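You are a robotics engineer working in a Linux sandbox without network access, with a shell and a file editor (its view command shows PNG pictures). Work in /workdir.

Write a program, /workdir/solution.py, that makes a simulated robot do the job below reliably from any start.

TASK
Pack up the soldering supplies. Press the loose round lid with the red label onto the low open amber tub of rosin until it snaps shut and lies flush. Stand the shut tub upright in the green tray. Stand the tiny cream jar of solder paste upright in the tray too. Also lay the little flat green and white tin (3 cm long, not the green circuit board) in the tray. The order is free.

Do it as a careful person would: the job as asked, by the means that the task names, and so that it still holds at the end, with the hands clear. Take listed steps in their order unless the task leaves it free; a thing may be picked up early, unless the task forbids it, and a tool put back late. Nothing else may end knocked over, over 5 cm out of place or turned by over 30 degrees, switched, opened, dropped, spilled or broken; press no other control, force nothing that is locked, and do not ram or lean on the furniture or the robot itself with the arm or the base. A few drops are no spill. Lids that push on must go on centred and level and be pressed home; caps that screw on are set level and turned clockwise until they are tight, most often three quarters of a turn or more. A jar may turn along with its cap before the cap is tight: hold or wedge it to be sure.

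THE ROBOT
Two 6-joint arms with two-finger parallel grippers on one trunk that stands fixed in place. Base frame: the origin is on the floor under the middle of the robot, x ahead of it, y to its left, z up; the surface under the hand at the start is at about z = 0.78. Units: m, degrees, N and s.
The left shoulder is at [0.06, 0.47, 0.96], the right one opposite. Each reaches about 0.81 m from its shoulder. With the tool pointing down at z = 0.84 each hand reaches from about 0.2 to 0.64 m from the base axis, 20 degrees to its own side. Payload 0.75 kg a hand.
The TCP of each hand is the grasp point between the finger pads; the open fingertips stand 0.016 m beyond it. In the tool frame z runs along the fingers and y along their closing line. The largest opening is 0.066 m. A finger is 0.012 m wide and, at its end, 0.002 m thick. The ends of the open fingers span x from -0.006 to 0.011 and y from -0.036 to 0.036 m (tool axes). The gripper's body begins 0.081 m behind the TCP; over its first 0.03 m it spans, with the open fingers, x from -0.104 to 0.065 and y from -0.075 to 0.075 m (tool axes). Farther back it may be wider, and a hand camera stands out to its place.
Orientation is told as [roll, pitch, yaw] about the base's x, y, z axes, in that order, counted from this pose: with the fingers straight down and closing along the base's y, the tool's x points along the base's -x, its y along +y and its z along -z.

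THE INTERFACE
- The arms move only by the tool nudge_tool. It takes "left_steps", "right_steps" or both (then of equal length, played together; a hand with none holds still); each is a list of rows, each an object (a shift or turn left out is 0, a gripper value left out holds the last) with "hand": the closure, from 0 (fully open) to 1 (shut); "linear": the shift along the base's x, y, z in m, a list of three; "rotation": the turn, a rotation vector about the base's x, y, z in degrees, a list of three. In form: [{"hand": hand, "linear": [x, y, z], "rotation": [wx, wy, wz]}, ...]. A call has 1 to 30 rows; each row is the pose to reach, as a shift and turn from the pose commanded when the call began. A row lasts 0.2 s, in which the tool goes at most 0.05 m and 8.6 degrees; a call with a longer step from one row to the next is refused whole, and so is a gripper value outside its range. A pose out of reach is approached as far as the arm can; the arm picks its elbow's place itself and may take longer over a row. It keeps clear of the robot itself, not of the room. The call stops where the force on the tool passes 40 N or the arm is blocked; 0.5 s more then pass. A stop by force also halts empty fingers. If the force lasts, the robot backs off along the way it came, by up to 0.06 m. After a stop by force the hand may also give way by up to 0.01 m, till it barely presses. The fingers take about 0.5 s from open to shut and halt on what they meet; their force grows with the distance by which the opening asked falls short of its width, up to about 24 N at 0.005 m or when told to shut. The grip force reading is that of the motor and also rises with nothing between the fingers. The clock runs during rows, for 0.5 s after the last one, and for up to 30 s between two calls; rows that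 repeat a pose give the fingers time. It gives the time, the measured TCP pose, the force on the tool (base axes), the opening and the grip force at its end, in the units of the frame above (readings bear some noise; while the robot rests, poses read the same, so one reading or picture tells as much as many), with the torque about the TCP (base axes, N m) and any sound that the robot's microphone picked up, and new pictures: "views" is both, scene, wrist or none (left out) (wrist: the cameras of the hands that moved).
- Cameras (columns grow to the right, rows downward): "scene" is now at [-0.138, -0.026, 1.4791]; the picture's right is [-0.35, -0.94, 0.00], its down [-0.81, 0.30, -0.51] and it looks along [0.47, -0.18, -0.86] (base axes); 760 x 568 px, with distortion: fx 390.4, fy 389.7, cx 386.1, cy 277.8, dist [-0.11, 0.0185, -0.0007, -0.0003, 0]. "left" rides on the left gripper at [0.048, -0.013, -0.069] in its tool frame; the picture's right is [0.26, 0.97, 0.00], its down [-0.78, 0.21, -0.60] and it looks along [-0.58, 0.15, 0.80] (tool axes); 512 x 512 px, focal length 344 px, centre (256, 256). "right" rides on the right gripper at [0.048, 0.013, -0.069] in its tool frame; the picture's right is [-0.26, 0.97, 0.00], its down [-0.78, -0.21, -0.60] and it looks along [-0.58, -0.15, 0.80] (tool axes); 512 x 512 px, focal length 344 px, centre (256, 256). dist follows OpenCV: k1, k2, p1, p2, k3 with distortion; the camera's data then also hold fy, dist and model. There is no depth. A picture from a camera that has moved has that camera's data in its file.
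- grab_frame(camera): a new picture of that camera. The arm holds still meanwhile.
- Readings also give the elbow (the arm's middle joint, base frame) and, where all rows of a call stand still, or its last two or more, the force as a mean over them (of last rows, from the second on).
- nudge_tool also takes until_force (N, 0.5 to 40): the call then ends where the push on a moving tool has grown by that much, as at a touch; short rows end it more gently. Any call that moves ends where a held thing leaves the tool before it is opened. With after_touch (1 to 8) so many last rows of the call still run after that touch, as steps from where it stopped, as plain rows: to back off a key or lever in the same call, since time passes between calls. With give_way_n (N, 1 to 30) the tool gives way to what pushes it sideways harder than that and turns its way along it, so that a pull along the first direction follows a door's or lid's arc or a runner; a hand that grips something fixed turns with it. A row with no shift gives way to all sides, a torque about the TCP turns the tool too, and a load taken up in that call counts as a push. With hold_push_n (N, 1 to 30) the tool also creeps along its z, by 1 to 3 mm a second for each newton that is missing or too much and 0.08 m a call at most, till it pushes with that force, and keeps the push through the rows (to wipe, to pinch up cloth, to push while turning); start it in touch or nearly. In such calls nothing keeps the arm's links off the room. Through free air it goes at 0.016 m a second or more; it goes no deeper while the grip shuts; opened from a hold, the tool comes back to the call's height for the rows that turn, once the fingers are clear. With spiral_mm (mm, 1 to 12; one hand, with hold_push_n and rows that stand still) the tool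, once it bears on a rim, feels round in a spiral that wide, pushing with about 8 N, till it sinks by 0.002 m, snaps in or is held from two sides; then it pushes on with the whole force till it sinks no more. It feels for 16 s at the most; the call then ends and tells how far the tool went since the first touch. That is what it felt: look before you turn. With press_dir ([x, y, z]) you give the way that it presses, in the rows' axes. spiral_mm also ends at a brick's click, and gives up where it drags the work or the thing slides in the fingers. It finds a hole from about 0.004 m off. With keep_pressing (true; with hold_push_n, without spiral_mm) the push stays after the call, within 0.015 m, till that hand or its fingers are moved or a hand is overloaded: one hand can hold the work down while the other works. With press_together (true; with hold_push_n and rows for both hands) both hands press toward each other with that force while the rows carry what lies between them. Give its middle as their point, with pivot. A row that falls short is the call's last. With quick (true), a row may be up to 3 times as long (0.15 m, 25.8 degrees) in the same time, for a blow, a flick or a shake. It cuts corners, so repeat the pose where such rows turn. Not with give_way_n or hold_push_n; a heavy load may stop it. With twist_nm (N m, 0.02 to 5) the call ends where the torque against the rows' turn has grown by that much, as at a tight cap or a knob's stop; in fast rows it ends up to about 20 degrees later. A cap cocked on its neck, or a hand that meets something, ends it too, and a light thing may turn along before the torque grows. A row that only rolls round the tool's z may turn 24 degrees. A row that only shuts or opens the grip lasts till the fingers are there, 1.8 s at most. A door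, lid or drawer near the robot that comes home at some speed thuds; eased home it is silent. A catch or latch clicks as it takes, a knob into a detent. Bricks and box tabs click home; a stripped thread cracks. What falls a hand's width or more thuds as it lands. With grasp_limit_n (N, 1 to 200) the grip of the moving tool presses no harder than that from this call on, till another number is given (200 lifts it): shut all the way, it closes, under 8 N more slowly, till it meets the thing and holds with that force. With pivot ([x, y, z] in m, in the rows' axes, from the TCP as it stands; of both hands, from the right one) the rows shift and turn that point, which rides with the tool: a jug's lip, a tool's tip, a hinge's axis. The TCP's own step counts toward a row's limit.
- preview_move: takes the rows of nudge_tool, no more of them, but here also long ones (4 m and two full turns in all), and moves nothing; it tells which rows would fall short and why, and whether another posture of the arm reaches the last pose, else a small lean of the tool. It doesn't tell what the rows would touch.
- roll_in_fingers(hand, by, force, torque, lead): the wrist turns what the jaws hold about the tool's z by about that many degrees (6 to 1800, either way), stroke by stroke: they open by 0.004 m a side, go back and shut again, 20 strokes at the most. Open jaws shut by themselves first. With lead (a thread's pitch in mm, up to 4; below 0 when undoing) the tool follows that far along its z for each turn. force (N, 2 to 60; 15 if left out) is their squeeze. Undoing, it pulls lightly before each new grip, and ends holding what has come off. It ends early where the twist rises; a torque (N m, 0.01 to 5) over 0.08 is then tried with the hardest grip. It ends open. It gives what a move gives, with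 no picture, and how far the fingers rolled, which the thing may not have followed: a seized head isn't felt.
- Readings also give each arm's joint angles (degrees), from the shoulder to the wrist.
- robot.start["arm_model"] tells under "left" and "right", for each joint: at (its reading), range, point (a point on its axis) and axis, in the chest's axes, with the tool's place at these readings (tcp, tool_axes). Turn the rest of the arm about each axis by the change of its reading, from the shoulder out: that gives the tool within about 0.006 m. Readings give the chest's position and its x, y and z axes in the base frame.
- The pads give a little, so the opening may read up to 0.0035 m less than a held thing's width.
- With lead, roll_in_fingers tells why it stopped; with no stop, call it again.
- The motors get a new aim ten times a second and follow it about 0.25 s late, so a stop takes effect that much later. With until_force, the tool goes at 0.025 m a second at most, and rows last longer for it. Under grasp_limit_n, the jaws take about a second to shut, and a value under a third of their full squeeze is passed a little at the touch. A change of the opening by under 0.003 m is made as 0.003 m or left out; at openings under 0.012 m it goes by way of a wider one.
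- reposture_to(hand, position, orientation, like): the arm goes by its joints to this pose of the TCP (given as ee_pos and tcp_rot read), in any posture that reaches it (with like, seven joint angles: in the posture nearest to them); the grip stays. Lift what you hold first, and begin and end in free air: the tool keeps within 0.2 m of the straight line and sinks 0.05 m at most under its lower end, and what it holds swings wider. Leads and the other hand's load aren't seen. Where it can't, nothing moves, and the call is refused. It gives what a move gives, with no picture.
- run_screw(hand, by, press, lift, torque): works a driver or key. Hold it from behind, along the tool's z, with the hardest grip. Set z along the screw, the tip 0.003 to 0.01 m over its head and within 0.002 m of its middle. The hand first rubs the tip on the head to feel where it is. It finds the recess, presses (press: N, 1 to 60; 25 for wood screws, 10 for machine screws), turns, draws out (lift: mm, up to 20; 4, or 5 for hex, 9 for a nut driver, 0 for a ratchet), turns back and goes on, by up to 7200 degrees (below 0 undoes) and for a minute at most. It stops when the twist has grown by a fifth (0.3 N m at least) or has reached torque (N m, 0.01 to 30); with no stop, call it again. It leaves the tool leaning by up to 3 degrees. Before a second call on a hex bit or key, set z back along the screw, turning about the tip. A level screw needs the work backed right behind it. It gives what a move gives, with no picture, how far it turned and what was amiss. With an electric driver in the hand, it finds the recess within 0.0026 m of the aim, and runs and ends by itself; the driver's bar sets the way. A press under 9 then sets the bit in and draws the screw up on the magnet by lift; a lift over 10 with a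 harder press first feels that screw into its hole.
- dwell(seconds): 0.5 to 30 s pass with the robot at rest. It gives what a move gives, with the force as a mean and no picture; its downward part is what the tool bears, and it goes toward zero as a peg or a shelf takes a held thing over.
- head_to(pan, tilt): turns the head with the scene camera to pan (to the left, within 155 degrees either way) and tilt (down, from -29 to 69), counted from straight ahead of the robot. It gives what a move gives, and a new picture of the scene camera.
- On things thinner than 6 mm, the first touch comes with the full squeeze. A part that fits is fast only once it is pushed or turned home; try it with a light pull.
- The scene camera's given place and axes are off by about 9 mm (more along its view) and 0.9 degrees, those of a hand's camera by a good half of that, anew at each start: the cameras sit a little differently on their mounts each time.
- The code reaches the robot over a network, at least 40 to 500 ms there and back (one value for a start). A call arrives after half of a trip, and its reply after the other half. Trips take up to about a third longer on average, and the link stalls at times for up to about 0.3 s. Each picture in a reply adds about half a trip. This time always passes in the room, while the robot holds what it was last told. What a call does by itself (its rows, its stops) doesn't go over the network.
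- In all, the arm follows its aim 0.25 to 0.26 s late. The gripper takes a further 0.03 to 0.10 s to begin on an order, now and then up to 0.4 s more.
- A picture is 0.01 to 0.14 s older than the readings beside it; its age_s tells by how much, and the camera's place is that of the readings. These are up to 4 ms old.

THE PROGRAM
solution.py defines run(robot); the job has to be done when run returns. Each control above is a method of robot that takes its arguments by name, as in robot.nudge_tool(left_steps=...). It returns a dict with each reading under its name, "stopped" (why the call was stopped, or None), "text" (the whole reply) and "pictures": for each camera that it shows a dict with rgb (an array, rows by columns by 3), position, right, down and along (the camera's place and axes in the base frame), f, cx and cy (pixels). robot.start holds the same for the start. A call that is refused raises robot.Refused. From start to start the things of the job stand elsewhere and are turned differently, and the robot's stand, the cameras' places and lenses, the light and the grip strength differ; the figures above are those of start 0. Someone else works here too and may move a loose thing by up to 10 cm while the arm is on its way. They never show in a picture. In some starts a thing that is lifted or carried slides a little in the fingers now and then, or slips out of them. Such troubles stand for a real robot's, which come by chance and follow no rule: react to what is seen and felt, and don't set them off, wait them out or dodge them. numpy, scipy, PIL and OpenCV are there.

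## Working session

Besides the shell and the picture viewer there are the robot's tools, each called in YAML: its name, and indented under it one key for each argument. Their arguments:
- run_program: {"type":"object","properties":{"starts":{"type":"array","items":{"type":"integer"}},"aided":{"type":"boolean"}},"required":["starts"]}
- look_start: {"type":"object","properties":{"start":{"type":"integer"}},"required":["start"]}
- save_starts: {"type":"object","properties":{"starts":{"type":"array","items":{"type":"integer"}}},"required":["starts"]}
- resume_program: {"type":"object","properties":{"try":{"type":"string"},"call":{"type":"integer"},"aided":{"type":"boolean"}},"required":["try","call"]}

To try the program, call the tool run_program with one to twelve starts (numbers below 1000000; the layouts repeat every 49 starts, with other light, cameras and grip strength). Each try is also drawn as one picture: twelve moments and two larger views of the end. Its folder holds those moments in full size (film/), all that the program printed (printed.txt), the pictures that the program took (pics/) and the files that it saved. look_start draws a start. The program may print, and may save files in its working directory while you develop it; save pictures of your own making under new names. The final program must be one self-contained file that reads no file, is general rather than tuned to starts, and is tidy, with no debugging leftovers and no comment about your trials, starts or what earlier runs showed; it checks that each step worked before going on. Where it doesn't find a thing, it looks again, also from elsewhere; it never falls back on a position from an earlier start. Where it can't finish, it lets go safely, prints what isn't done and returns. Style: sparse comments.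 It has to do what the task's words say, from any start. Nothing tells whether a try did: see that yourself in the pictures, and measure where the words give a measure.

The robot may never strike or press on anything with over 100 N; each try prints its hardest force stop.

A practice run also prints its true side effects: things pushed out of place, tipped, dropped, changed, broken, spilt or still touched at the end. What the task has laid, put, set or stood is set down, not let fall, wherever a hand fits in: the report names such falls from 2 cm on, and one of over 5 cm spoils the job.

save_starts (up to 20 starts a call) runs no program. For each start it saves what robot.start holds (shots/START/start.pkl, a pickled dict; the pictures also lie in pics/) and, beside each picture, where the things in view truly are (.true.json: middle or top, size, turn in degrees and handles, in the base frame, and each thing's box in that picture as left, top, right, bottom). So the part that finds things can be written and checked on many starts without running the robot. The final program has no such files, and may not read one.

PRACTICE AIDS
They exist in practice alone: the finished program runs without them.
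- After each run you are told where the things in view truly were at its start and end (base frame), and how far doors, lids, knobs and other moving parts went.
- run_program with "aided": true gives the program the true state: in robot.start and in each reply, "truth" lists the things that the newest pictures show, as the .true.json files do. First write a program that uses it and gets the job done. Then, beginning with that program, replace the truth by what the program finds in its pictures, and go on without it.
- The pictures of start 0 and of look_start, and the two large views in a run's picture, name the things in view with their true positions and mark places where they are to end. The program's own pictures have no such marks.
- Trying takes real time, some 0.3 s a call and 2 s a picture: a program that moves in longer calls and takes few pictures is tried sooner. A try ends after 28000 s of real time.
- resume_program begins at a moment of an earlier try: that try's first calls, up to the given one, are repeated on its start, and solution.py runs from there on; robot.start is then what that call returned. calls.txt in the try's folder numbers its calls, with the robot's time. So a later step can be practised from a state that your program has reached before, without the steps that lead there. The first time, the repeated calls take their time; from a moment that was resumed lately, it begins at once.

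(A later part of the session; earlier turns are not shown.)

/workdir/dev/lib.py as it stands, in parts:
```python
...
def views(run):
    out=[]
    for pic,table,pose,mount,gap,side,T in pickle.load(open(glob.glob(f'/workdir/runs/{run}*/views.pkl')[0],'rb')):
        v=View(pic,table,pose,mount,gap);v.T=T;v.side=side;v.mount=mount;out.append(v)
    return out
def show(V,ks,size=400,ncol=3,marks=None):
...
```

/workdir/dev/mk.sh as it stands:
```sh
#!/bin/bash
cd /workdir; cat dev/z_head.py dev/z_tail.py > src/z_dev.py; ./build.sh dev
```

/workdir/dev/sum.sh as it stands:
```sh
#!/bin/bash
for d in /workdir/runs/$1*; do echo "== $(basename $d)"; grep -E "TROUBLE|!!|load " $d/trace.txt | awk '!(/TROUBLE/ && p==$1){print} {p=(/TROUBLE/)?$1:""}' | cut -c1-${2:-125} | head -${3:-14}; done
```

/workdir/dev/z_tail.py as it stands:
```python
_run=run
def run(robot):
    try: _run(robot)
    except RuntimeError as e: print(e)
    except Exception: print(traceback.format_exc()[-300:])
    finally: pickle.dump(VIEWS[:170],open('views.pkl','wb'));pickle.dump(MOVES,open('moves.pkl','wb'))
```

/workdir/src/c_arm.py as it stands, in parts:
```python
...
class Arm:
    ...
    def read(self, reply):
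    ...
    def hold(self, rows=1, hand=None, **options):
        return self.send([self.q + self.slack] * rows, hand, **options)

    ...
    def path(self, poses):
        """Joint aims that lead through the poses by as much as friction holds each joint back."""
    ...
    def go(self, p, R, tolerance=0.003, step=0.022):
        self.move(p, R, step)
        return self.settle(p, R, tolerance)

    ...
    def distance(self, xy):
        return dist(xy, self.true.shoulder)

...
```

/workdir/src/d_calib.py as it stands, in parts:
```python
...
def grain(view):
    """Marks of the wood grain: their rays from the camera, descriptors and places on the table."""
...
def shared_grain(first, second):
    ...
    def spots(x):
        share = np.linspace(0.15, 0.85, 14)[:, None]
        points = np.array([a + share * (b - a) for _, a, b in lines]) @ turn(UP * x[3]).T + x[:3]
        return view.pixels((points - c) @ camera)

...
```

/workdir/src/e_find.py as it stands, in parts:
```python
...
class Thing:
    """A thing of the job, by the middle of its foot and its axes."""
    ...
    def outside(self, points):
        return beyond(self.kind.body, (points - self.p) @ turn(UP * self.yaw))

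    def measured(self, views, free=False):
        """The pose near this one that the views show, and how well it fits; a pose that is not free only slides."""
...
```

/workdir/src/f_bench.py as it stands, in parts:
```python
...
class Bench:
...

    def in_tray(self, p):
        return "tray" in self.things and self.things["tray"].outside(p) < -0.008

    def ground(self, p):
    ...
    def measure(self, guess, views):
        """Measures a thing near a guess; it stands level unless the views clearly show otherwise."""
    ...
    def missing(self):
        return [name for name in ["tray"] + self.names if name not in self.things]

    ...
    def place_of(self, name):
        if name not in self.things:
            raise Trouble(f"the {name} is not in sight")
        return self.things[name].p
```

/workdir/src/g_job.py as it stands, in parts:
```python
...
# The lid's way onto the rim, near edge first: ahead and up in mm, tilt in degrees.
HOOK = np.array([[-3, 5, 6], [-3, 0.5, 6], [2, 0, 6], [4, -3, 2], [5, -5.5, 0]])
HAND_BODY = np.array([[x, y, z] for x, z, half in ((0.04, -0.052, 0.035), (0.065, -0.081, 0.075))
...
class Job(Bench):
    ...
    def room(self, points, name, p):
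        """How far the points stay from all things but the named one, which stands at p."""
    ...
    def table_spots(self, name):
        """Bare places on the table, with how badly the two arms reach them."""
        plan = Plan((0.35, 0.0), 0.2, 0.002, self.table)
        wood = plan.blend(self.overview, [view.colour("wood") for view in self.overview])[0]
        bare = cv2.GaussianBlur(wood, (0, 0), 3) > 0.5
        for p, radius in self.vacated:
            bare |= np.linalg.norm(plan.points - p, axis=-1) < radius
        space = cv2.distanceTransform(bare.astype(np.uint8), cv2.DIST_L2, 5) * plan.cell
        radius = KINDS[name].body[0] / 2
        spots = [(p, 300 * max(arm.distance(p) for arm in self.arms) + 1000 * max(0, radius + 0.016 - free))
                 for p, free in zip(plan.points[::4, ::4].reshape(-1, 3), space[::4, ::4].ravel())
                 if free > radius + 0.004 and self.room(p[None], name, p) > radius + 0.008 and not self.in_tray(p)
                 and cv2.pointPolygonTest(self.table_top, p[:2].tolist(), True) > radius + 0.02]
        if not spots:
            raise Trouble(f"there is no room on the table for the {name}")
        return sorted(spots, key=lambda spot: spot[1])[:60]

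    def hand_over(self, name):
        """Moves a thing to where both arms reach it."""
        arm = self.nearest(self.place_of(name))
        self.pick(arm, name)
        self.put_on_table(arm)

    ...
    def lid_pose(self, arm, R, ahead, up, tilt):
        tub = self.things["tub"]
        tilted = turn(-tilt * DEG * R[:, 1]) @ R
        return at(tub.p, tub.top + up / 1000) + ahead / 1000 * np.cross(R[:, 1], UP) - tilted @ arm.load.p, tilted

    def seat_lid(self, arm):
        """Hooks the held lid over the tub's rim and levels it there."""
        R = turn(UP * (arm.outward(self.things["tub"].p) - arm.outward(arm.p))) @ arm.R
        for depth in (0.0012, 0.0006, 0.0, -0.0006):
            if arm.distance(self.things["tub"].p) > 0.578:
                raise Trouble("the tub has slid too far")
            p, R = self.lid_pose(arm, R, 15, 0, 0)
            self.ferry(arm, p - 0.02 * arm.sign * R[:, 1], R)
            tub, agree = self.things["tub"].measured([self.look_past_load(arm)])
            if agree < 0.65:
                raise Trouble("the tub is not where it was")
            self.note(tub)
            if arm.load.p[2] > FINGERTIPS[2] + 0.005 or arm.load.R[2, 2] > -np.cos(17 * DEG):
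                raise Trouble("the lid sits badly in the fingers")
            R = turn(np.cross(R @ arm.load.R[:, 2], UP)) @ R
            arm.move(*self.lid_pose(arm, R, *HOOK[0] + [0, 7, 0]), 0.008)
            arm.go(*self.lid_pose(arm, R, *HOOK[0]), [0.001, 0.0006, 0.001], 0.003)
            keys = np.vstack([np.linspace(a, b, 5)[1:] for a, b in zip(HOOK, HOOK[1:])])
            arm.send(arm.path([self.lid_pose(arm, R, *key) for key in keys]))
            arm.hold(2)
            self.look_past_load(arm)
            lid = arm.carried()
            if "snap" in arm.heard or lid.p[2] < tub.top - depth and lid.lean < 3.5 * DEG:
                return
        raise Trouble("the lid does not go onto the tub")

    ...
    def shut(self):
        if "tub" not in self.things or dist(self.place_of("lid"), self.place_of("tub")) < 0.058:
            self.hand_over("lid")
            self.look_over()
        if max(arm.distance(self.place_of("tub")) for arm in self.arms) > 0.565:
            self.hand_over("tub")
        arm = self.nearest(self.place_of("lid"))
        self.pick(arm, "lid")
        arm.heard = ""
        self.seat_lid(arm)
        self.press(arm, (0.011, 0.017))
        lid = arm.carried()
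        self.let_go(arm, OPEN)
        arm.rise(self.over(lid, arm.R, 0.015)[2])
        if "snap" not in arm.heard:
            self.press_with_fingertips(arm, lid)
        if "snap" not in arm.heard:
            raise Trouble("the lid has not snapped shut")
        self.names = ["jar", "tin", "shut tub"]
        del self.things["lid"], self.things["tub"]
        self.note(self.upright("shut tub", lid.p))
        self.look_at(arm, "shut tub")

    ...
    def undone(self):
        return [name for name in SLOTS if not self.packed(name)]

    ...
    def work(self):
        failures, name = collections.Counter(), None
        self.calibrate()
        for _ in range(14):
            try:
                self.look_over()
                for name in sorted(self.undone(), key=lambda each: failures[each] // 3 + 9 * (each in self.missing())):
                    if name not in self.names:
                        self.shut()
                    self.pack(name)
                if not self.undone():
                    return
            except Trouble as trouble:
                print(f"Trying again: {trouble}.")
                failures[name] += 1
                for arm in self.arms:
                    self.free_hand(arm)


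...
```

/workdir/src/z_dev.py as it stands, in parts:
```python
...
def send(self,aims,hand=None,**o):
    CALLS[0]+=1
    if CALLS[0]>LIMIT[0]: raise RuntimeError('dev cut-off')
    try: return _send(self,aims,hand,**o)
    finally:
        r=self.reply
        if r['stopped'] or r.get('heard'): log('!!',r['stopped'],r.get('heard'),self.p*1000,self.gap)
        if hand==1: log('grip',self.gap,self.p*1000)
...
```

```bash
cd /workdir && for d in runs/028*; do echo $d; grep -E "SEAT" $d/trace.txt | cut -c1-150 | sed 's/^ *\[[0-9]*\] SEAT *//' | paste -sd' \n' ; grep -E "!!|TROUBLE" $d/trace.txt | cut -c1-150; done
```

```text
runs/028_start3
[[1.4, 0.6, 0.5], [-1.2, -0.6, -0.0], [1.1, -0.9, 0.2], [-0.1, -0.4, 0.4]] G true a  0.4 s  0.9 z801 t0 tub131/263 | est a  4.3 s  0.6 u -5.3 t0.2
[[0.1, -0.6, -0.9], [-0.5, -0.2, 1.3], [0.2, -0.1, 0.2], [0.1, -0.3, 0.4]] G true a  0.9 s -0.4 z802 t1 tub136/264 | est a  5.1 s  0.1 u -5.1 t0.1
[[0.8, -0.1, 0.2], [-0.7, 0.1, 0.1], [-0.5, 1.0, -0.0], [0.2, -1.0, -0.9]] G true a  0.0 s  0.0 z802 t0 tub144/264 | est a  5.4 s  0.7 u -4.7 t0.2
[[1.0, -0.0, 0.5], [-1.1, 0.1, -0.4], [-1.9, -0.2, -0.9], [-0.5, -0.5, 0.4]] G true a  0.0 s  0.0 z802 t1 tub147/265 | est a  5.3 s -0.2 u -5.2 t0.0
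[[0.5, -0.5, 0.6], [0.5, 1.1, 1.5], [-0.1, -0.2, 0.1], [0.7, 0.8, 0.8]] G true a  0.0 s  0.0 z802 t1 tub127/266 | est a  4.4 s -0.3 u -5.2 t0.3
[[-1.5, 0.4, 0.3], [2.6, 0.6, 3.1], [1.2, 0.7, 2.9], [-0.2, -0.1, 0.5]] G true a  0.0 s  0.0 z803 t5 tub134/266 | est a  3.7 s -0.1 u -4.1 t4.9
[[0.6, 0.0, 0.1], [0.2, 1.6, 2.0], [0.1, -0.2, 0.4], [1.0, 0.8, 0.6]] G true a  0.0 s  0.0 z802 t1 tub138/265 | est a  4.5 s -1.0 u -5.5 t0.4
[[1.4, 0.2, 1.0], [0.2, 1.9, 0.1], [-0.4, -0.4, 0.2], [0.0, 1.3, -0.2]] G true a  0.9 s -0.4 z802 t1 tub146/265 | est a  5.0 s -0.2 u -5.0 t0.5
[[-1.4, -0.1, 0.3], [1.2, 0.8, 0.2], [0.1, 0.2, 0.3], [1.0, -0.0, 0.9]] G true a  0.9 s -0.4 z802 t1 tub128/266 | est a  4.6 s  0.1 u -5.4 t0.1
[[-0.1, 0.4, 0.6], [0.3, -0.6, 0.0], [1.0, -1.2, 0.7], [-0.2, 0.9, -0.3]] G true a  0.9 s -0.4 z802 t1 tub131/266 | est a  4.8 s -0.6 u -5.1 t0.3
[89] hand_over(tub) TROUBLE the tub is not where it was
runs/028_start39
[[-1.8, 0.3, -0.1], [1.9, -0.4, 4.2], [-0.1, 0.3, -0.3], [0.6, 0.1, 0.2]] G true a  0.9 s -0.4 z801 t0 tub135/264 | est a  5.0 s -0.8 u -3.3 t0.2
[[-1.9, 0.0, -0.2], [1.7, 0.3, 0.2], [0.5, 0.2, 0.3], [0.4, -0.0, 0.2]] G true a  0.9 s -0.4 z801 t0 tub140/265 | est a  5.5 s -0.5 u -3.1 t0.2
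[[-0.2, 0.2, -0.3], [1.2, -0.5, 1.4], [0.4, -0.6, -0.3], [-0.5, 0.5, 0.4]] G true a  0.0 s  0.0 z801 t0 tub146/265 | est a  4.8 s  0.4 u -3.4 t0.1
[[-0.7, 0.1, -0.1], [1.8, -0.7, 3.0], [0.2, -0.9, -0.3], [-0.2, 0.4, 0.1]] G true a  0.9 s -0.4 z801 t0 tub154/265 | est a  6.1 s  0.4 u -3.2 t0.1
[[-1.5, 0.2, 0.3], [0.8, -0.0, -0.0], [0.8, -0.2, 1.1], [-0.1, -0.1, 0.4]] G true a  0.0 s  0.0 z801 t0 tub137/266 | est a  5.6 s  0.4 u -3.1 t0.1
[[-0.4, -0.4, -0.0], [0.5, -0.0, 0.1], [-0.4, 0.0, -0.1], [0.8, 0.4, 0.2]] G true a  0.0 s  0.0 z801 t0 tub146/266 | est a  5.5 s  0.6 u -3.3 t0.1
[[-0.0, 0.2, -0.2], [0.0, -0.6, 1.4], [-0.0, -0.7, 1.3], [-0.2, 0.3, 0.0]] G true a  0.9 s -0.4 z801 t0 tub149/269 | est a  5.4 s  0.9 u -3.3 t0.1
[[-0.7, -0.6, 0.9], [-0.5, -0.6, 0.5], [-2.5, -0.1, -1.3], [0.4, 0.2, 0.1]] G true a  0.0 s  0.0 z801 t0 tub157/268 | est a  5.0 s -0.0 u -3.2 t0.1
[[-1.5, -0.1, -0.7], [1.4, 0.1, 1.0], [0.2, 0.6, 0.1], [0.1, 0.2, 0.3]] G true a  0.0 s  0.0 z801 t0 tub139/269 | est a  6.1 s -0.1 u -3.4 t0.3
[[0.8, -0.3, -0.4], [-0.4, 0.2, 0.9], [1.4, -0.3, 1.3], [0.9, -0.3, 2.9]] G true a  0.0 s  0.0 z801 t0 tub144/269 | est a  5.5 s -0.8 u -3.4 t0.4
runs/028_start5
[[-1.7, 0.2, -0.5], [2.1, -0.1, 2.5], [-0.5, 0.2, 0.5], [1.1, 0.2, 0.3]] G true a  0.9 s -0.5 z801 t0 tub147/263 | est a  4.7 s -0.5 u -3.0 t0.1
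[[0.1, -0.1, 0.8], [-1.1, 0.0, 1.8], [1.2, -0.3, 0.1], [0.2, -0.5, 0.6]] G true a  0.9 s -0.5 z801 t0 tub152/263 | est a  5.1 s -0.6 u -3.1 t0.4
[[-0.3, 0.2, 0.6], [0.7, -0.3, 2.8], [0.6, 0.8, 0.1], [-0.4, -0.7, 0.1]] G true a  0.0 s  0.0 z801 t0 tub161/262 | est a  5.1 s -0.1 u -3.1 t0.3
[[0.0, -0.1, 0.9], [1.0, 0.5, 2.0], [0.6, 0.9, 0.4], [1.5, -1.1, 3.6]] G true a  0.9 s -0.5 z806 t11 tub167/264 | est a  6.8 s -0.9 u  1.1 t11.0
[[-0.5, 0.5, -0.2], [0.7, -0.1, 2.1], [0.2, -1.5, 0.1], [2.1, 0.4, 4.2]] G true a  1.4 s  0.4 z806 t11 tub171/264 | est a  6.6 s  0.8 u  1.4 t10.8
runs/028_start9
[[-1.4, 0.3, 0.0], [1.1, -0.7, 0.9], [0.8, 0.5, -0.2], [-0.2, 0.4, 0.1]] G true a-83.3 s 16.4 z800 t0 tub218/220 | est a  5.0 s -1.5 u -5.5 t0.3
[[-1.0, 0.0, -0.0], [1.5, 0.3, 2.3], [0.2, 0.9, 0.4], [-0.1, -0.4, 0.1]] G true a-83.8 s 18.1 z800 t0 tub219/218 | est a  4.8 s -0.4 u -5.9 t0.1
[[-0.1, 0.4, -0.4], [1.7, -1.0, 2.9], [-0.5, -0.8, -0.5], [-0.0, 0.6, -0.3]] G true a-83.3 s 19.3 z801 t0 tub220/218 | est a  4.8 s  0.5 u -4.8 t0.1
[[-1.0, 1.1, -1.1], [0.2, -1.0, 1.6], [0.7, 0.4, -0.5], [0.6, -1.4, 0.4]] G true a-83.6 s 18.9 z800 t0 tub221/216 | est a  4.6 s -0.4 u -5.4 t0.4
[[-1.1, 0.2, 0.3], [0.7, -0.0, 1.8], [0.8, 1.2, -0.5], [-0.5, -1.1, 0.0]] G true a-83.1 s 20.3 z801 t1 tub222/215 | est a  4.9 s  0.7 u -4.9 t0.2
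[[-1.0, -0.3, -1.0], [0.9, -0.6, 1.0], [0.3, -0.1, -1.2], [-0.1, 0.2, 0.5]] G true a-83.0 s 20.5 z800 t0 tub223/214 | est a  4.6 s -0.1 u -5.8 t0.0
[[-0.9, 0.2, 0.8], [1.7, 1.3, 4.1], [0.1, 0.4, -0.7], [0.2, -0.3, 0.6]] G true a-83.1 s 20.2 z800 t0 tub222/216 | est a  4.5 s  0.2 u -6.0 t0.2
[[0.1, 0.2, -0.0], [1.8, -1.0, 5.1], [0.2, -0.3, 0.1], [-0.2, -0.3, -1.4]] G true a-83.5 s 19.3 z801 t0 tub222/215 | est a  5.1 s -0.4 u -4.4 t0.1
[[0.7, -0.0, 0.8], [0.7, 1.4, 1.5], [-1.0, -0.7, 0.5], [0.5, -0.8, -0.1]] G true a-83.1 s 20.2 z800 t0 tub222/215 | est a  5.2 s  0.2 u -5.8 t0.2
[[1.2, 0.3, 0.9], [0.5, -0.4, -0.2], [-1.4, -1.2, -0.1], [1.7, 0.3, 1.0]] G true a-84.6 s 18.9 z800 t0 tub220/217 | est a  4.1 s -0.4 u -5.9 t0.4
```

```bash
cd /workdir && python3 - <<'EOF'
p='src/g_job.py'
s=open(p).read()
s=s.replace("HOOK = np.array([[-3, 5, 6], [-3, 0.5, 6], [2, 0, 6], [4, -3, 2], [5, -5.5, 0]])",
"HOOK = np.array([[-6, 3.5, 12], [-2.5, 2.2, 12], [2, 1.8, 12], [3, -1.2, 6], [4.5, -5.5, 0]])")
s=s.replace("""            arm.go(*self.lid_pose(arm, R, *HOOK[0]), [0.001, 0.0006, 0.001], 0.003)
            keys = np.vstack([np.linspace(a, b, 5)[1:] for a, b in zip(HOOK, HOOK[1:])])
            arm.send(arm.path([self.lid_pose(arm, R, *key) for key in keys]))
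            arm.hold(2)
""","""            arm.go(*self.lid_pose(arm, R, *HOOK[0]), [0.002, 0.0006, 0.001], 0.003)
            for stage in zip(HOOK, HOOK[1:]):
                arm.send(arm.path([self.lid_pose(arm, R, *key) for key in np.linspace(*stage, 6)[1:]]))
""")
s=s.replace("""        if max(arm.distance(self.place_of("tub")) for arm in self.arms) > 0.565:
            self.hand_over("tub")
""","""        tub = self.place_of("tub")
        if max(arm.distance(tub) for arm in self.arms) > 0.565 or self.from_tray(tub) < 0.046:
            self.hand_over("tub")
""")
s=s.replace("""        spots = [(p, 300 * max(arm.distance(p) for arm in self.arms) + 1000 * max(0, radius + 0.016 - free))
                 for p, free in zip(plan.points[::4, ::4].reshape(-1, 3), space[::4, ::4].ravel())
                 if free > radius + 0.004 and self.room(p[None], name, p) > radius + 0.008 and not self.in_tray(p)
                 and cv2.pointPolygonTest(self.table_top, p[:2].tolist(), True) > radius + 0.02]
""","""        spots = []
        for p, free in zip(plan.points[::4, ::4].reshape(-1, 3), space[::4, ::4].ravel() - radius):
            from_edge = cv2.pointPolygonTest(self.table_top, p[:2].tolist(), True) - radius
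            from_tray = self.from_tray(p) - radius
            if free > 0.004 and from_edge > 0.02 and min(from_tray, self.room(p[None], name, p) - radius) > 0.008:
                cramped = max(0, 0.016 - free, 0.024 - from_tray)
                spots.append((p, 300 * max(arm.distance(p) for arm in self.arms) + 1000 * cramped))
""")
s=s.replace("""                for name in sorted(self.undone(), key=lambda each: failures[each] // 3 + 9 * (each in self.missing())):
""","""                lost = self.missing()
                for name in sorted(self.undone(), key=lambda each: (each in lost, failures[each] // 3)):
""")
open(p,'w').write(s)
p='src/f_bench.py'
s=open(p).read()
s=s.replace("""    def in_tray(self, p):
        return "tray" in self.things and self.things["tray"].outside(p) < -0.008
""","""    def from_tray(self, p):
        return self.things["tray"].outside(p) if "tray" in self.things else np.inf

    def in_tray(self, p):
        return self.from_tray(p) < -0.008
""")
open(p,'w').write(s)
EOF
python3 - <<'EOF'
exec(open('/workdir/dev/lib.py').read())
V=views('028_start9')
import re
print([l for l in open(glob.glob('/workdir/runs/028_start9/trace.txt')[0]) if 'measure(<tub' in l][-1][:200])
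for k in range(len(V)-21,len(V)-16):
    t=Thing('tub',np.array([0.266,-0.025,V[k].table]),np.eye(3)).measured([V[k]]);print(k,t[0].p,t[1],V[k].T.get('tub',{}).get('centre'))
EOF
dev/mk.sh; awk 'length>120' src/[a-y]*.py | wc -l
```

```text
 [93] measure(<tub [277.1 -24.4 780.6] yaw 15 lean 0.0>, (view26)) -> <tub [277.4 -24.9 780.6] yaw 15 lean 0.0>

28 [ 0.27 -0.03  0.78] 0.0 [0.288, -0.113, 0.791]
29 [ 0.27 -0.04  0.78] 0.08888888888888889 [0.288, -0.113, 0.791]
30 [ 0.28 -0.03  0.78] 0.35064935064935066 [0.288, -0.113, 0.791]
31 [ 0.27 -0.04  0.78] 0.18888888888888888 [0.288, -0.113, 0.791]
32 [ 0.28 -0.03  0.78] 0.3246753246753247 [0.288, -0.113, 0.791]
0
```

run_program:
  starts: [4,12,13,15,16,18,19,20]

```text
start 4: the program ran to its end; ended at 432 s after 172 calls; force stops 0; side effects: none; picture: runs/029_start4/film.png
truly, at the start (base frame, m): rosin tub middle [0.271, -0.124, 0.791], turned 98.0 degrees; solder wick tin middle [0.377, -0.06, 0.783], turned 32.0 degrees; finished tray top [0.414, -0.227, 0.784], turned -4.0 degrees; solder paste jar middle [0.25, -0.04, 0.795], turned -90.0 degrees; tray for finished repairs middle [0.414, -0.227, 0.793], turned -4.0 degrees; lid middle [0.28, 0.1, 0.784], turned -90.0 degrees; lid middle [0.25, -0.04, 0.807], turned -90.0 degrees; soldering iron middle [0.515, 0.076, 0.811], turned 0.0 degrees; iron rest middle [0.515, 0.085, 0.8], turned -90.0 degrees; speaker board middle [0.475, -0.05, 0.781], turned -90.0 degrees; yellow cloth middle [0.661, -0.284, 0.783], its own corners [[0.58, -0.212, 0.787], [0.59, -0.359, 0.783], [0.737, -0.354, 0.784], [0.724, -0.21, 0.783]], 100% lying open; brass wool middle [0.625, 0.05, 0.794]; brass wool pot middle [0.625, 0.05, 0.795], turned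 -90.0 degrees; spare battery middle [0.672, -0.125, 0.782], turned 94.0 degrees; screw dish middle [0.645, 0.15, 0.787], turned -90.0 degrees; iron cord middle [0.502, 0.348, 0.786]
truly, at the end (base frame, m): rosin tub middle [0.422, -0.181, 0.795], turned 66.0 degrees; solder wick tin middle [0.413, -0.244, 0.787], turned 62.0 degrees; finished tray top [0.416, -0.225, 0.784], turned -4.0 degrees; solder paste jar middle [0.412, -0.288, 0.799], turned -89.0 degrees; lid middle [0.412, -0.288, 0.811], turned -89.0 degrees; iron cord middle [0.502, 0.348, 0.786]; tray for finished repairs middle [0.416, -0.225, 0.793], turned -4.0 degrees; lid middle [0.422, -0.181, 0.804], turned -126.0 degrees; station heat knob middle [0.599, 0.364, 0.807], turned to -120.0 degrees (shut -120.0, open 120.0); SIM adapter middle [0.582, 0.373, 0.781], turned 4.0 degrees; plastic card middle [0.615, 0.407, 0.78], turned -178.0 degrees; sticker film middle [0.628, 0.454, 0.781], turned -166.0 degrees; soldering station middle [0.638, 0.344, 0.805], turned -148.0 degrees; connector strip middle [0.669, 0.461, 0.781], turned -165.0 degrees; soldering iron middle [0.515, 0.076, 0.811], turned 0.0 degrees; lid middle [0.701, 0.394, 0.805], turned -90.0 degrees
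truly, parts that move: station heat knob turns from -120 (shut) to 120 (open) degrees: -120 at the start, -120 to -120 on the way, -120 at the end

start 12: the program ran to its end; ended at 519 s after 216 calls; force stops 0; side effects: none; picture: runs/029_start12/film.png
truly, at the start (base frame, m): rosin tub middle [0.423, 0.142, 0.791], turned -87.0 degrees; solder wick tin middle [0.321, -0.018, 0.783], turned 172.0 degrees; finished tray top [0.393, -0.187, 0.784], turned -77.0 degrees; solder paste jar middle [0.25, 0.01, 0.795], turned -90.0 degrees; lid middle [0.28, 0.15, 0.784], turned -90.0 degrees; lid middle [0.25, 0.01, 0.807], turned -90.0 degrees; tray for finished repairs middle [0.393, -0.187, 0.793], turned -77.0 degrees; soldering iron middle [0.515, 0.126, 0.811], turned 0.0 degrees; iron rest middle [0.515, 0.135, 0.8], turned -90.0 degrees; speaker board middle [0.475, 0.0, 0.781], turned -90.0 degrees; brass wool middle [0.625, 0.1, 0.794]; brass wool pot middle [0.625, 0.1, 0.795], turned -90.0 degrees; screw dish middle [0.645, 0.2, 0.787], turned -90.0 degrees; yellow cloth middle [0.661, -0.234, 0.783], its own corners [[0.58, -0.162, 0.787], [0.59, -0.309, 0.783], [0.737, -0.304, 0.784], [0.724, -0.161, 0.783]], 100% lying open; iron cord middle [0.502, 0.398, 0.786]; spare battery middle [0.672, -0.075, 0.782], turned 94.0 degrees
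truly, at the end (base frame, m): rosin tub middle [0.433, -0.172, 0.795], turned -118.0 degrees; solder wick tin middle [0.374, -0.185, 0.787], turned 112.0 degrees; finished tray top [0.391, -0.182, 0.784], turned -77.0 degrees; solder paste jar middle [0.332, -0.197, 0.799], turned -120.0 degrees; iron cord middle [0.502, 0.398, 0.786]; lid middle [0.332, -0.197, 0.811], turned -120.0 degrees; tray for finished repairs middle [0.391, -0.182, 0.793], turned -77.0 degrees; lid middle [0.433, -0.172, 0.804], turned -103.0 degrees; station heat knob middle [0.599, 0.414, 0.807], turned to -120.0 degrees (shut -120.0, open 120.0); SIM adapter middle [0.582, 0.423, 0.781], turned 4.0 degrees; plastic card middle [0.616, 0.456, 0.78], turned -178.0 degrees; soldering station middle [0.638, 0.394, 0.805], turned -148.0 degrees; soldering iron middle [0.515, 0.126, 0.811], turned 0.0 degrees; sticker film middle [0.628, 0.504, 0.781], turned -166.0 degrees; iron rest middle [0.515, 0.135, 0.8], turned -90.0 degrees; connector strip middle [0.67, 0.511, 0.781], turned -165.0 degrees
truly, parts that move: station heat knob turns from -120 (shut) to 120 (open) degrees: -120 at the start, -120 to -120 on the way, -120 at the end

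start 13: the program ran to its end; ended at 374 s after 189 calls; force stops 0; side effects: none; picture: runs/029_start13/film.png
truly, at the start (base frame, m): rosin tub middle [0.47, 0.113, 0.791], turned -130.0 degrees; solder wick tin middle [0.381, -0.028, 0.783], turned -140.0 degrees; finished tray top [0.417, -0.169, 0.784], turned -106.0 degrees; solder paste jar middle [0.3, -0.04, 0.795], turned -90.0 degrees; tray for finished repairs middle [0.417, -0.169, 0.793], turned -106.0 degrees; lid middle [0.3, -0.04, 0.807], turned -90.0 degrees; lid middle [0.33, 0.1, 0.784], turned -90.0 degrees; speaker board middle [0.525, -0.05, 0.781], turned -90.0 degrees; soldering iron middle [0.565, 0.076, 0.811], turned 0.0 degrees; iron rest middle [0.565, 0.085, 0.8], turned -90.0 degrees; yellow cloth middle [0.711, -0.284, 0.783], its own corners [[0.63, -0.212, 0.787], [0.64, -0.359, 0.783], [0.787, -0.354, 0.784], [0.774, -0.211, 0.783]], 100% lying open; spare battery middle [0.722, -0.125, 0.782], turned 94.0 degrees
truly, at the end (base frame, m): rosin tub middle [0.46, -0.182, 0.795], turned -172.0 degrees; solder wick tin middle [0.403, -0.161, 0.787], turned 175.0 degrees; finished tray top [0.417, -0.169, 0.784], turned -106.0 degrees; solder paste jar middle [0.358, -0.153, 0.799], turned -150.0 degrees; iron cord middle [0.552, 0.348, 0.786]; lid middle [0.358, -0.153, 0.811], turned -150.0 degrees; lid middle [0.46, -0.182, 0.804], turned -129.0 degrees; tray for finished repairs middle [0.417, -0.169, 0.793], turned -106.0 degrees; station heat knob middle [0.649, 0.364, 0.807], turned to -120.0 degrees (shut -120.0, open 120.0); plastic card middle [0.666, 0.406, 0.78], turned -178.0 degrees; sticker film middle [0.678, 0.453, 0.781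], turned -166.0 degrees; soldering station middle [0.688, 0.344, 0.805], turned -148.0 degrees; soldering iron middle [0.565, 0.076, 0.811], turned 0.0 degrees
truly, parts that move: station heat knob turns from -120 (shut) to 120 (open) degrees: -120 at the start, -120 to -120 on the way, -120 at the end; station power switch turns from -10 (shut) to 10 (open) degrees: -10 at the start, -10 to -10 on the way, -10 at the end

start 15: the program ran to its end; ended at 374 s after 180 calls; force stops 0; side effects: none; picture: runs/029_start15/film.png
truly, at the start (base frame, m): rosin tub middle [0.467, 0.057, 0.791], turned -77.0 degrees; solder wick tin middle [0.44, -0.063, 0.783], turned -115.0 degrees; finished tray top [0.438, -0.221, 0.784], turned -78.0 degrees; solder paste jar middle [0.35, -0.04, 0.795], turned -90.0 degrees; lid middle [0.35, -0.04, 0.807], turned -90.0 degrees; lid middle [0.38, 0.1, 0.784], turned -90.0 degrees; tray for finished repairs middle [0.438, -0.221, 0.793], turned -78.0 degrees; speaker board middle [0.575, -0.05, 0.781], turned -90.0 degrees; soldering iron middle [0.615, 0.076, 0.811], turned 0.0 degrees; iron rest middle [0.615, 0.085, 0.8], turned -90.0 degrees; brass wool middle [0.725, 0.05, 0.794]; brass wool pot middle [0.725, 0.05, 0.795], turned -90.0 degrees; iron cord middle [0.602, 0.348, 0.786]; screw dish middle [0.745, 0.15, 0.787], turned -90.0 degrees
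truly, at the end (base frame, m): rosin tub middle [0.482, -0.213, 0.795], turned -81.0 degrees; solder wick tin middle [0.42, -0.226, 0.787], turned -160.0 degrees; finished tray top [0.438, -0.223, 0.784], turned -78.0 degrees; solder paste jar middle [0.376, -0.238, 0.799], turned -120.0 degrees; lid middle [0.376, -0.238, 0.811], turned -120.0 degrees; tray for finished repairs middle [0.438, -0.223, 0.793], turned -78.0 degrees; lid middle [0.482, -0.213, 0.804], turned -85.0 degrees; iron cord middle [0.602, 0.348, 0.786]; station heat knob middle [0.699, 0.364, 0.807], turned to -120.0 degrees (shut -120.0, open 120.0)
truly, parts that move: station heat knob turns from -120 (shut) to 120 (open) degrees: -120 at the start, -120 to -120 on the way, -120 at the end; top drawer slides from 0 (shut) to 273 (open) mm: 0 at the start, 0 to 0 on the way, 0 at the end

start 16: the program ran to its end; ended at 383 s after 180 calls; force stops 0; side effects: none; picture: runs/029_start16/film.png
truly, at the start (base frame, m): rosin tub middle [0.421, 0.085, 0.791], turned 49.0 degrees; solder wick tin middle [0.462, -0.182, 0.783], turned 91.0 degrees; finished tray top [0.334, -0.174, 0.784], turned 99.0 degrees; solder paste jar middle [0.3, -0.04, 0.795], turned -90.0 degrees; lid middle [0.33, 0.1, 0.784], turned -90.0 degrees; lid middle [0.3, -0.04, 0.807], turned -90.0 degrees; tray for finished repairs middle [0.334, -0.174, 0.793], turned 99.0 degrees; soldering iron middle [0.565, 0.076, 0.811], turned 0.0 degrees; speaker board middle [0.525, -0.05, 0.781], turned -90.0 degrees; iron rest middle [0.565, 0.085, 0.8], turned -90.0 degrees; brass wool middle [0.675, 0.05, 0.794]; brass wool pot middle [0.675, 0.05, 0.795], turned -90.0 degrees;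 iron cord middle [0.552, 0.348, 0.786]; screw dish middle [0.695, 0.15, 0.787], turned -90.0 degrees; yellow cloth middle [0.711, -0.284, 0.783], its own corners [[0.63, -0.212, 0.787], [0.64, -0.359, 0.783], [0.787, -0.354, 0.784], [0.774, -0.211, 0.783]], 100% lying open
truly, at the end (base frame, m): rosin tub middle [0.373, -0.164, 0.795], turned 36.0 degrees; solder wick tin middle [0.313, -0.173, 0.787], turned 106.0 degrees; finished tray top [0.332, -0.169, 0.784], turned 99.0 degrees; solder paste jar middle [0.271, -0.179, 0.799], turned -135.0 degrees; lid middle [0.271, -0.179, 0.811], turned -135.0 degrees; lid middle [0.373, -0.164, 0.804], turned -100.0 degrees; iron cord middle [0.552, 0.348, 0.786]; tray for finished repairs middle [0.332, -0.169, 0.793], turned 99.0 degrees; station heat knob middle [0.649, 0.364, 0.807], turned to -120.0 degrees (shut -120.0, open 120.0); SIM adapter middle [0.632, 0.373, 0.781], turned 4.0 degrees; plastic card middle [0.666, 0.406, 0.78], turned -178.0 degrees; sticker film middle [0.678, 0.453, 0.781], turned -166.0 degrees; soldering station middle [0.688, 0.344, 0.805], turned -148.0 degrees; SIM adapter middle [0.696, 0.496, 0.78], turned -147.0 degrees
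truly, parts that move: station heat knob turns from -120 (shut) to 120 (open) degrees: -120 at the start, -120 to -120 on the way, -120 at the end; station power switch turns from -10 (shut) to 10 (open) degrees: -10 at the start, -10 to -10 on the way, -10 at the end

start 18: the program ran to its end; ended at 491 s after 219 calls; force stops 0; side effects: none; picture: runs/029_start18/film.png
truly, at the start (base frame, m): rosin tub middle [0.396, -0.035, 0.791], turned 58.0 degrees; solder wick tin middle [0.456, 0.113, 0.783], turned 52.0 degrees; finished tray top [0.461, -0.157, 0.784], turned 86.0 degrees; solder paste jar middle [0.3, 0.01, 0.795], turned -90.0 degrees; lid middle [0.3, 0.01, 0.807], turned -90.0 degrees; lid middle [0.33, 0.15, 0.784], turned -90.0 degrees; tray for finished repairs middle [0.461, -0.157, 0.793], turned 86.0 degrees; soldering iron middle [0.565, 0.126, 0.811], turned 0.0 degrees; speaker board middle [0.525, 0.0, 0.781], turned -90.0 degrees; iron rest middle [0.565, 0.135, 0.8], turned -90.0 degrees; brass wool middle [0.675, 0.1, 0.794]; brass wool pot middle [0.675, 0.1, 0.795], turned -90.0 degrees; yellow cloth middle [0.711, -0.234, 0.783], its own corners [[0.63, -0.162, 0.787], [0.64, -0.309, 0.783], [0.787, -0.304, 0.784], [0.774, -0.16, 0.783]], 100% lying open; iron cord middle [0.552, 0.398, 0.786]; screw dish middle [0.695, 0.2, 0.787], turned -90.0 degrees; spare battery middle [0.722, -0.075, 0.782], turned 94.0 degrees
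truly, at the end (base frame, m): rosin tub middle [0.505, -0.157, 0.795], turned 60.0 degrees; solder wick tin middle [0.445, -0.155, 0.787], turned 21.0 degrees; finished tray top [0.461, -0.157, 0.784], turned 86.0 degrees; solder paste jar middle [0.4, -0.151, 0.799], turned -150.0 degrees; iron cord middle [0.552, 0.398, 0.786]; lid middle [0.4, -0.151, 0.811], turned -150.0 degrees; tray for finished repairs middle [0.461, -0.157, 0.793], turned 86.0 degrees; lid middle [0.505, -0.157, 0.804], turned -118.0 degrees; station heat knob middle [0.649, 0.414, 0.807], turned to -120.0 degrees (shut -120.0, open 120.0); SIM adapter middle [0.632, 0.423, 0.781], turned 4.0 degrees; plastic card middle [0.665, 0.457, 0.78], turned -178.0 degrees; soldering iron middle [0.565, 0.126, 0.811], turned 0.0 degrees; soldering station middle [0.688, 0.394, 0.805], turned -148.0 degrees; sticker film middle [0.678, 0.504, 0.781], turned -166.0 degrees; iron rest middle [0.565, 0.135, 0.8], turned -90.0 degrees; SIM adapter middle [0.696, 0.546, 0.78], turned -147.0 degrees
truly, parts that move: station heat knob turns from -120 (shut) to 120 (open) degrees: -120 at the start, -120 to -120 on the way, -120 at the end

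start 19: the program ran to its end; ended at 373 s after 184 calls; force stops 0; side effects: none; picture: runs/029_start19/film.png
truly, at the start (base frame, m): rosin tub middle [0.464, 0.088, 0.791], turned 115.0 degrees; solder wick tin middle [0.413, -0.104, 0.783], turned 152.0 degrees; finished tray top [0.393, -0.24, 0.784], turned -53.0 degrees; solder paste jar middle [0.3, -0.04, 0.795], turned -90.0 degrees; lid middle [0.33, 0.1, 0.784], turned -90.0 degrees; lid middle [0.3, -0.04, 0.807], turned -90.0 degrees; tray for finished repairs middle [0.393, -0.24, 0.793], turned -53.0 degrees; soldering iron middle [0.565, 0.076, 0.811], turned 0.0 degrees; iron rest middle [0.565, 0.085, 0.8], turned -90.0 degrees; speaker board middle [0.525, -0.05, 0.781], turned -90.0 degrees; iron cord middle [0.552, 0.348, 0.786]; brass wool middle [0.675, 0.05, 0.794]; brass wool pot middle [0.675, 0.05, 0.795], turned -90.0 degrees; yellow cloth middle [0.711, -0.284, 0.783], its own corners [[0.63, -0.212, 0.787], [0.64, -0.359, 0.783], [0.787, -0.354, 0.784], [0.774, -0.211, 0.783]], 100% lying open; screw dish middle [0.695, 0.15, 0.787], turned -90.0 degrees; station heat knob middle [0.649, 0.364, 0.807], turned to -120.0 degrees (shut -120.0, open 120.0)
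truly, at the end (base frame, m): rosin tub middle [0.429, -0.218, 0.795], turned 26.0 degrees; solder wick tin middle [0.38, -0.254, 0.787], turned 123.0 degrees; finished tray top [0.395, -0.244, 0.784], turned -53.0 degrees; solder paste jar middle [0.347, -0.283, 0.799], turned -121.0 degrees; lid middle [0.347, -0.283, 0.811], turned -121.0 degrees; tray for finished repairs middle [0.395, -0.244, 0.793], turned -53.0 degrees; lid middle [0.429, -0.218, 0.804], turned -175.0 degrees; iron cord middle [0.552, 0.348, 0.786]; station heat knob middle [0.649, 0.364, 0.807], turned to -120.0 degrees (shut -120.0, open 120.0); plastic card middle [0.666, 0.406, 0.78], turned -178.0 degrees; sticker film middle [0.678, 0.453, 0.781], turned -166.0 degrees; soldering station middle [0.688, 0.344, 0.805], turned -148.0 degrees; soldering iron middle [0.565, 0.076, 0.811], turned 0.0 degrees
truly, parts that move: station heat knob turns from -120 (shut) to 120 (open) degrees: -120 at the start, -120 to -120 on the way, -120 at the end; top drawer slides from 0 (shut) to 273 (open) mm: 0 at the start, 0 to 0 on the way, 0 at the end

start 20: the program ran to its end; ended at 251 s after 93 calls; force stops 0; side effects: none; picture: runs/029_start20/film.png
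truly, at the start (base frame, m): rosin tub middle [0.492, 0.004, 0.791], turned -100.0 degrees; solder wick tin middle [0.41, -0.032, 0.783], turned -140.0 degrees; finished tray top [0.367, -0.255, 0.784], turned -156.0 degrees; solder paste jar middle [0.35, -0.09, 0.795], turned -90.0 degrees; lid middle [0.38, 0.05, 0.784], turned -90.0 degrees; lid middle [0.35, -0.09, 0.807], turned -90.0 degrees; tray for finished repairs middle [0.367, -0.255, 0.793], turned -156.0 degrees; soldering iron middle [0.615, 0.026, 0.811], turned 0.0 degrees; iron rest middle [0.615, 0.035, 0.8], turned -90.0 degrees; speaker board middle [0.575, -0.1, 0.781], turned -90.0 degrees; iron cord middle [0.602, 0.298, 0.786]; yellow cloth middle [0.761, -0.334, 0.783], its own corners [[0.68, -0.262, 0.787], [0.69, -0.409, 0.783], [0.837, -0.404, 0.784], [0.824, -0.261, 0.783]], 100% lying open
truly, at the end (base frame, m): rosin tub middle [0.492, 0.004, 0.791], turned -100.0 degrees; solder wick tin middle [0.41, -0.032, 0.783], turned -140.0 degrees; finished tray top [0.367, -0.255, 0.784], turned -156.0 degrees; solder paste jar middle [0.35, -0.09, 0.795], turned -90.0 degrees; tray for finished repairs middle [0.367, -0.255, 0.793], turned -156.0 degrees; iron cord middle [0.602, 0.298, 0.786]; lid middle [0.35, -0.09, 0.807], turned -90.0 degrees; SIM adapter middle [0.682, 0.323, 0.781], turned 4.0 degrees; station heat knob middle [0.699, 0.314, 0.807], turned to -120.0 degrees (shut -120.0, open 120.0); lid middle [0.38, 0.05, 0.784], turned -90.0 degrees; charging socket middle [0.716, 0.425, 0.781], turned -150.0 degrees
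truly, parts that move: station heat knob turns from -120 (shut) to 120 (open) degrees: -120 at the start, -120 to -120 on the way, -120 at the end; station power switch turns from -10 (shut) to 10 (open) degrees: -10 at the start, -10 to -10 on the way, -10 at the end
Giving up: the hands' cameras do not show enough of the table.
Not done: the tub is not shut.
Not done: the jar is not in the tray.
Not done: the tin is not in the tray.
Not done: the shut tub is not in the tray.
```

```bash
cd /workdir; dev/sum.sh 029 130 12
```

```text
== 029_start12
  [167] load [ 3.  -0.1 15.8] lean 0.8 <lid [237.8 -23.8 813.5] yaw -12 lean 0.7>
  [175] load [ 3.  -0.1 15.9] lean 0.8 <lid [250.3  -4.9 798.5] yaw -12 lean 0.2>
 [176] !! None snap [252.1 -10.  815.9] 0.0601
== 029_start13
  [142] load [ 2.8 -0.  15.7] lean 0.1 <lid [284. -23. 815.] yaw -9 lean 0.4>
  [152] load [ 2.8 -0.  15.8] lean 0.1 <lid [296.8  -5.4 797.3] yaw -9 lean 0.3>
 [153] !! None snap [298.8  -9.9 816.2] 0.0603
== 029_start15
  [136] load [  6.7   0.   16.9] lean 1.1 <lid [334.6 -21.6 816.7] yaw -9 lean 0.1>
  [143] load [  6.7   0.   16.9] lean 1.1 <lid [343.9  -3.4 797.7] yaw -10 lean 0.1>
 [144] !! None snap [347.9 -10.  814.9] 0.0611
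== 029_start16
  [132] load [ 3.3 -0.1 15.8] lean 0.6 <lid [282.7 -21.4 811.7] yaw -9 lean 0.2>
  [140] load [ 3.3 -0.1 15.9] lean 0.6 <lid [296.   -3.8 797.8] yaw -10 lean 0.4>
 [141] !! None snap [297.8  -6.9 812.7] 0.0605
== 029_start18
  [171] load [ 2.5 -0.1 15.4] lean 0.3 <lid [282.7 -24.1 815.7] yaw -14 lean 0.2>
  [179] load [ 2.5 -0.1 15.3] lean 0.4 <lid [297.1  -4.8 798.3] yaw -14 lean 0.1>
 [180] !! None snap [298.4  -7.8 813.3] 0.0607
== 029_start19
  [140] load [ 5.2 -0.  16.3] lean 0.2 <lid [284.3 -22.2 813.8] yaw -9 lean 0.1>
  [150] load [ 5.2 -0.  16.3] lean 0.1 <lid [296.5  -3.6 798.1] yaw -10 lean 0.1>
 [151] !! None snap [298.8  -7.9 814.7] 0.0603
== 029_start20
[90] calibrate() TROUBLE the hands' cameras do not show enough of the table
== 029_start4
  [133] load [  2.6   0.   16.6] lean 0.4 <lid [272.8 -23.9 812.4] yaw -6 lean 0.7>
  [140] load [  2.6   0.   16.6] lean 0.5 <lid [289.3  -5.8 798.4] yaw -5 lean 0.2>
 [141] !! None snap [290.7  -9.3 816.2] 0.061
```

```bash
cd /workdir && python3 - <<'EOF'
exec(open('/workdir/dev/lib.py').read())
V=views('029_start20')
print(len(V))
M=[grain(v) for v in V]
print([(k,v.side[0],len(m[0])) for k,(v,m) in enumerate(zip(V,M))])
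for i in range(14): print(i,[(j,len(s[0])) for j in range(14) if j>i for s in [shared_grain(M[i],M[j])] if s])
show(V,range(14),300,5)
EOF
```

```text
42
[(0, 'l', 925), (1, 'l', 646), (2, 'l', 638), (3, 'l', 661), (4, 'l', 584), (5, 'l', 842), (6, 'l', 898), (7, 'r', 24), (8, 'r', 0), (9, 'r', 0), (10, 'r', 0), (11, 'r', 0), (12, 'r', 0), (13, 'r', 0), (14, 'l', 949), (15, 'l', 752), (16, 'l', 728), (17, 'l', 744), (18, 'l', 605), (19, 'l', 777), (20, 'l', 884), (21, 'r', 0), (22, 'r', 0), (23, 'r', 0), (24, 'r', 0), (25, 'r', 0), (26, 'r', 0), (27, 'r', 0), (28, 'l', 1009), (29, 'l', 855), (30, 'l', 738), (31, 'l', 865), (32, 'l', 647), (33, 'l', 712), (34, 'l', 858), (35, 'r', 0), (36, 'r', 0), (37, 'r', 0), (38, 'r', 0), (39, 'r', 0), (40, 'r', 0), (41, 'r', 0)]
0 [(1, 60), (2, 51), (3, 60), (4, 60), (5, 60), (6, 60)]
1 [(2, 60), (3, 60), (4, 60), (5, 60), (6, 60)]
2 [(3, 60), (6, 60)]
3 [(4, 38), (5, 60), (6, 60)]
4 [(5, 60), (6, 30)]
5 [(6, 36)]
6 []
7 []
8 []
9 []
10 []
11 []
12 []
13 []
```

View /tmp/a.png

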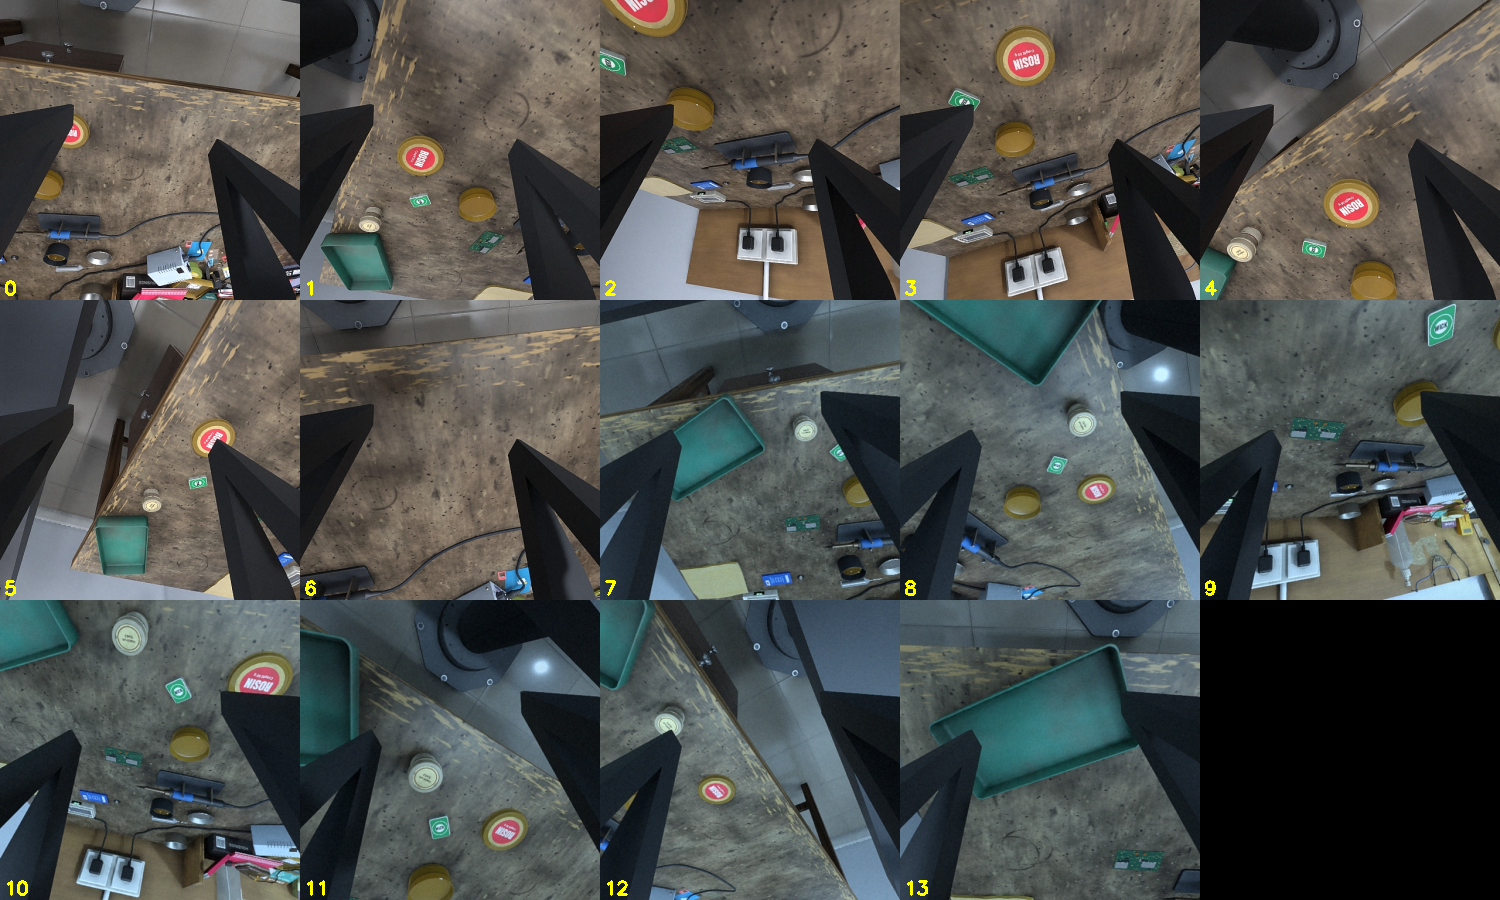

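save_starts:
  starts: [98,99,100,101,102,103,104,105,106,107,108,109,110,111,112,113,114,115,116,117]

```text
shots/98: start.pkl, pics/000_scene.true.json, pics/000_right.true.json, pics/000_left.true.json
shots/99: start.pkl, pics/000_scene.true.json, pics/000_right.true.json, pics/000_left.true.json
shots/100: start.pkl, pics/000_scene.true.json, pics/000_right.true.json, pics/000_left.true.json
shots/101: start.pkl, pics/000_scene.true.json, pics/000_right.true.json, pics/000_left.true.json
shots/102: start.pkl, pics/000_scene.true.json, pics/000_right.true.json, pics/000_left.true.json
shots/103: start.pkl, pics/000_scene.true.json, pics/000_right.true.json, pics/000_left.true.json
shots/104: start.pkl, pics/000_scene.true.json, pics/000_right.true.json, pics/000_left.true.json
shots/105: start.pkl, pics/000_scene.true.json, pics/000_right.true.json, pics/000_left.true.json
shots/106: start.pkl, pics/000_scene.true.json, pics/000_right.true.json, pics/000_left.true.json
shots/107: start.pkl, pics/000_scene.true.json, pics/000_right.true.json, pics/000_left.true.json
shots/108: start.pkl, pics/000_scene.true.json, pics/000_right.true.json, pics/000_left.true.json
shots/109: start.pkl, pics/000_scene.true.json, pics/000_right.true.json, pics/000_left.true.json
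shots/110: start.pkl, pics/000_scene.true.json, pics/000_right.true.json, pics/000_left.true.json
shots/111: start.pkl, pics/000_scene.true.json, pics/000_right.true.json, pics/000_left.true.json
shots/112: start.pkl, pics/000_scene.true.json, pics/000_right.true.json, pics/000_left.true.json
shots/113: start.pkl, pics/000_scene.true.json, pics/000_right.true.json, pics/000_left.true.json
shots/114: start.pkl, pics/000_scene.true.json, pics/000_right.true.json, pics/000_left.true.json
shots/115: start.pkl, pics/000_scene.true.json, pics/000_right.true.json, pics/000_left.true.json
shots/116: start.pkl, pics/000_scene.true.json, pics/000_right.true.json, pics/000_left.true.json
shots/117: start.pkl, pics/000_scene.true.json, pics/000_right.true.json, pics/000_left.true.json
```

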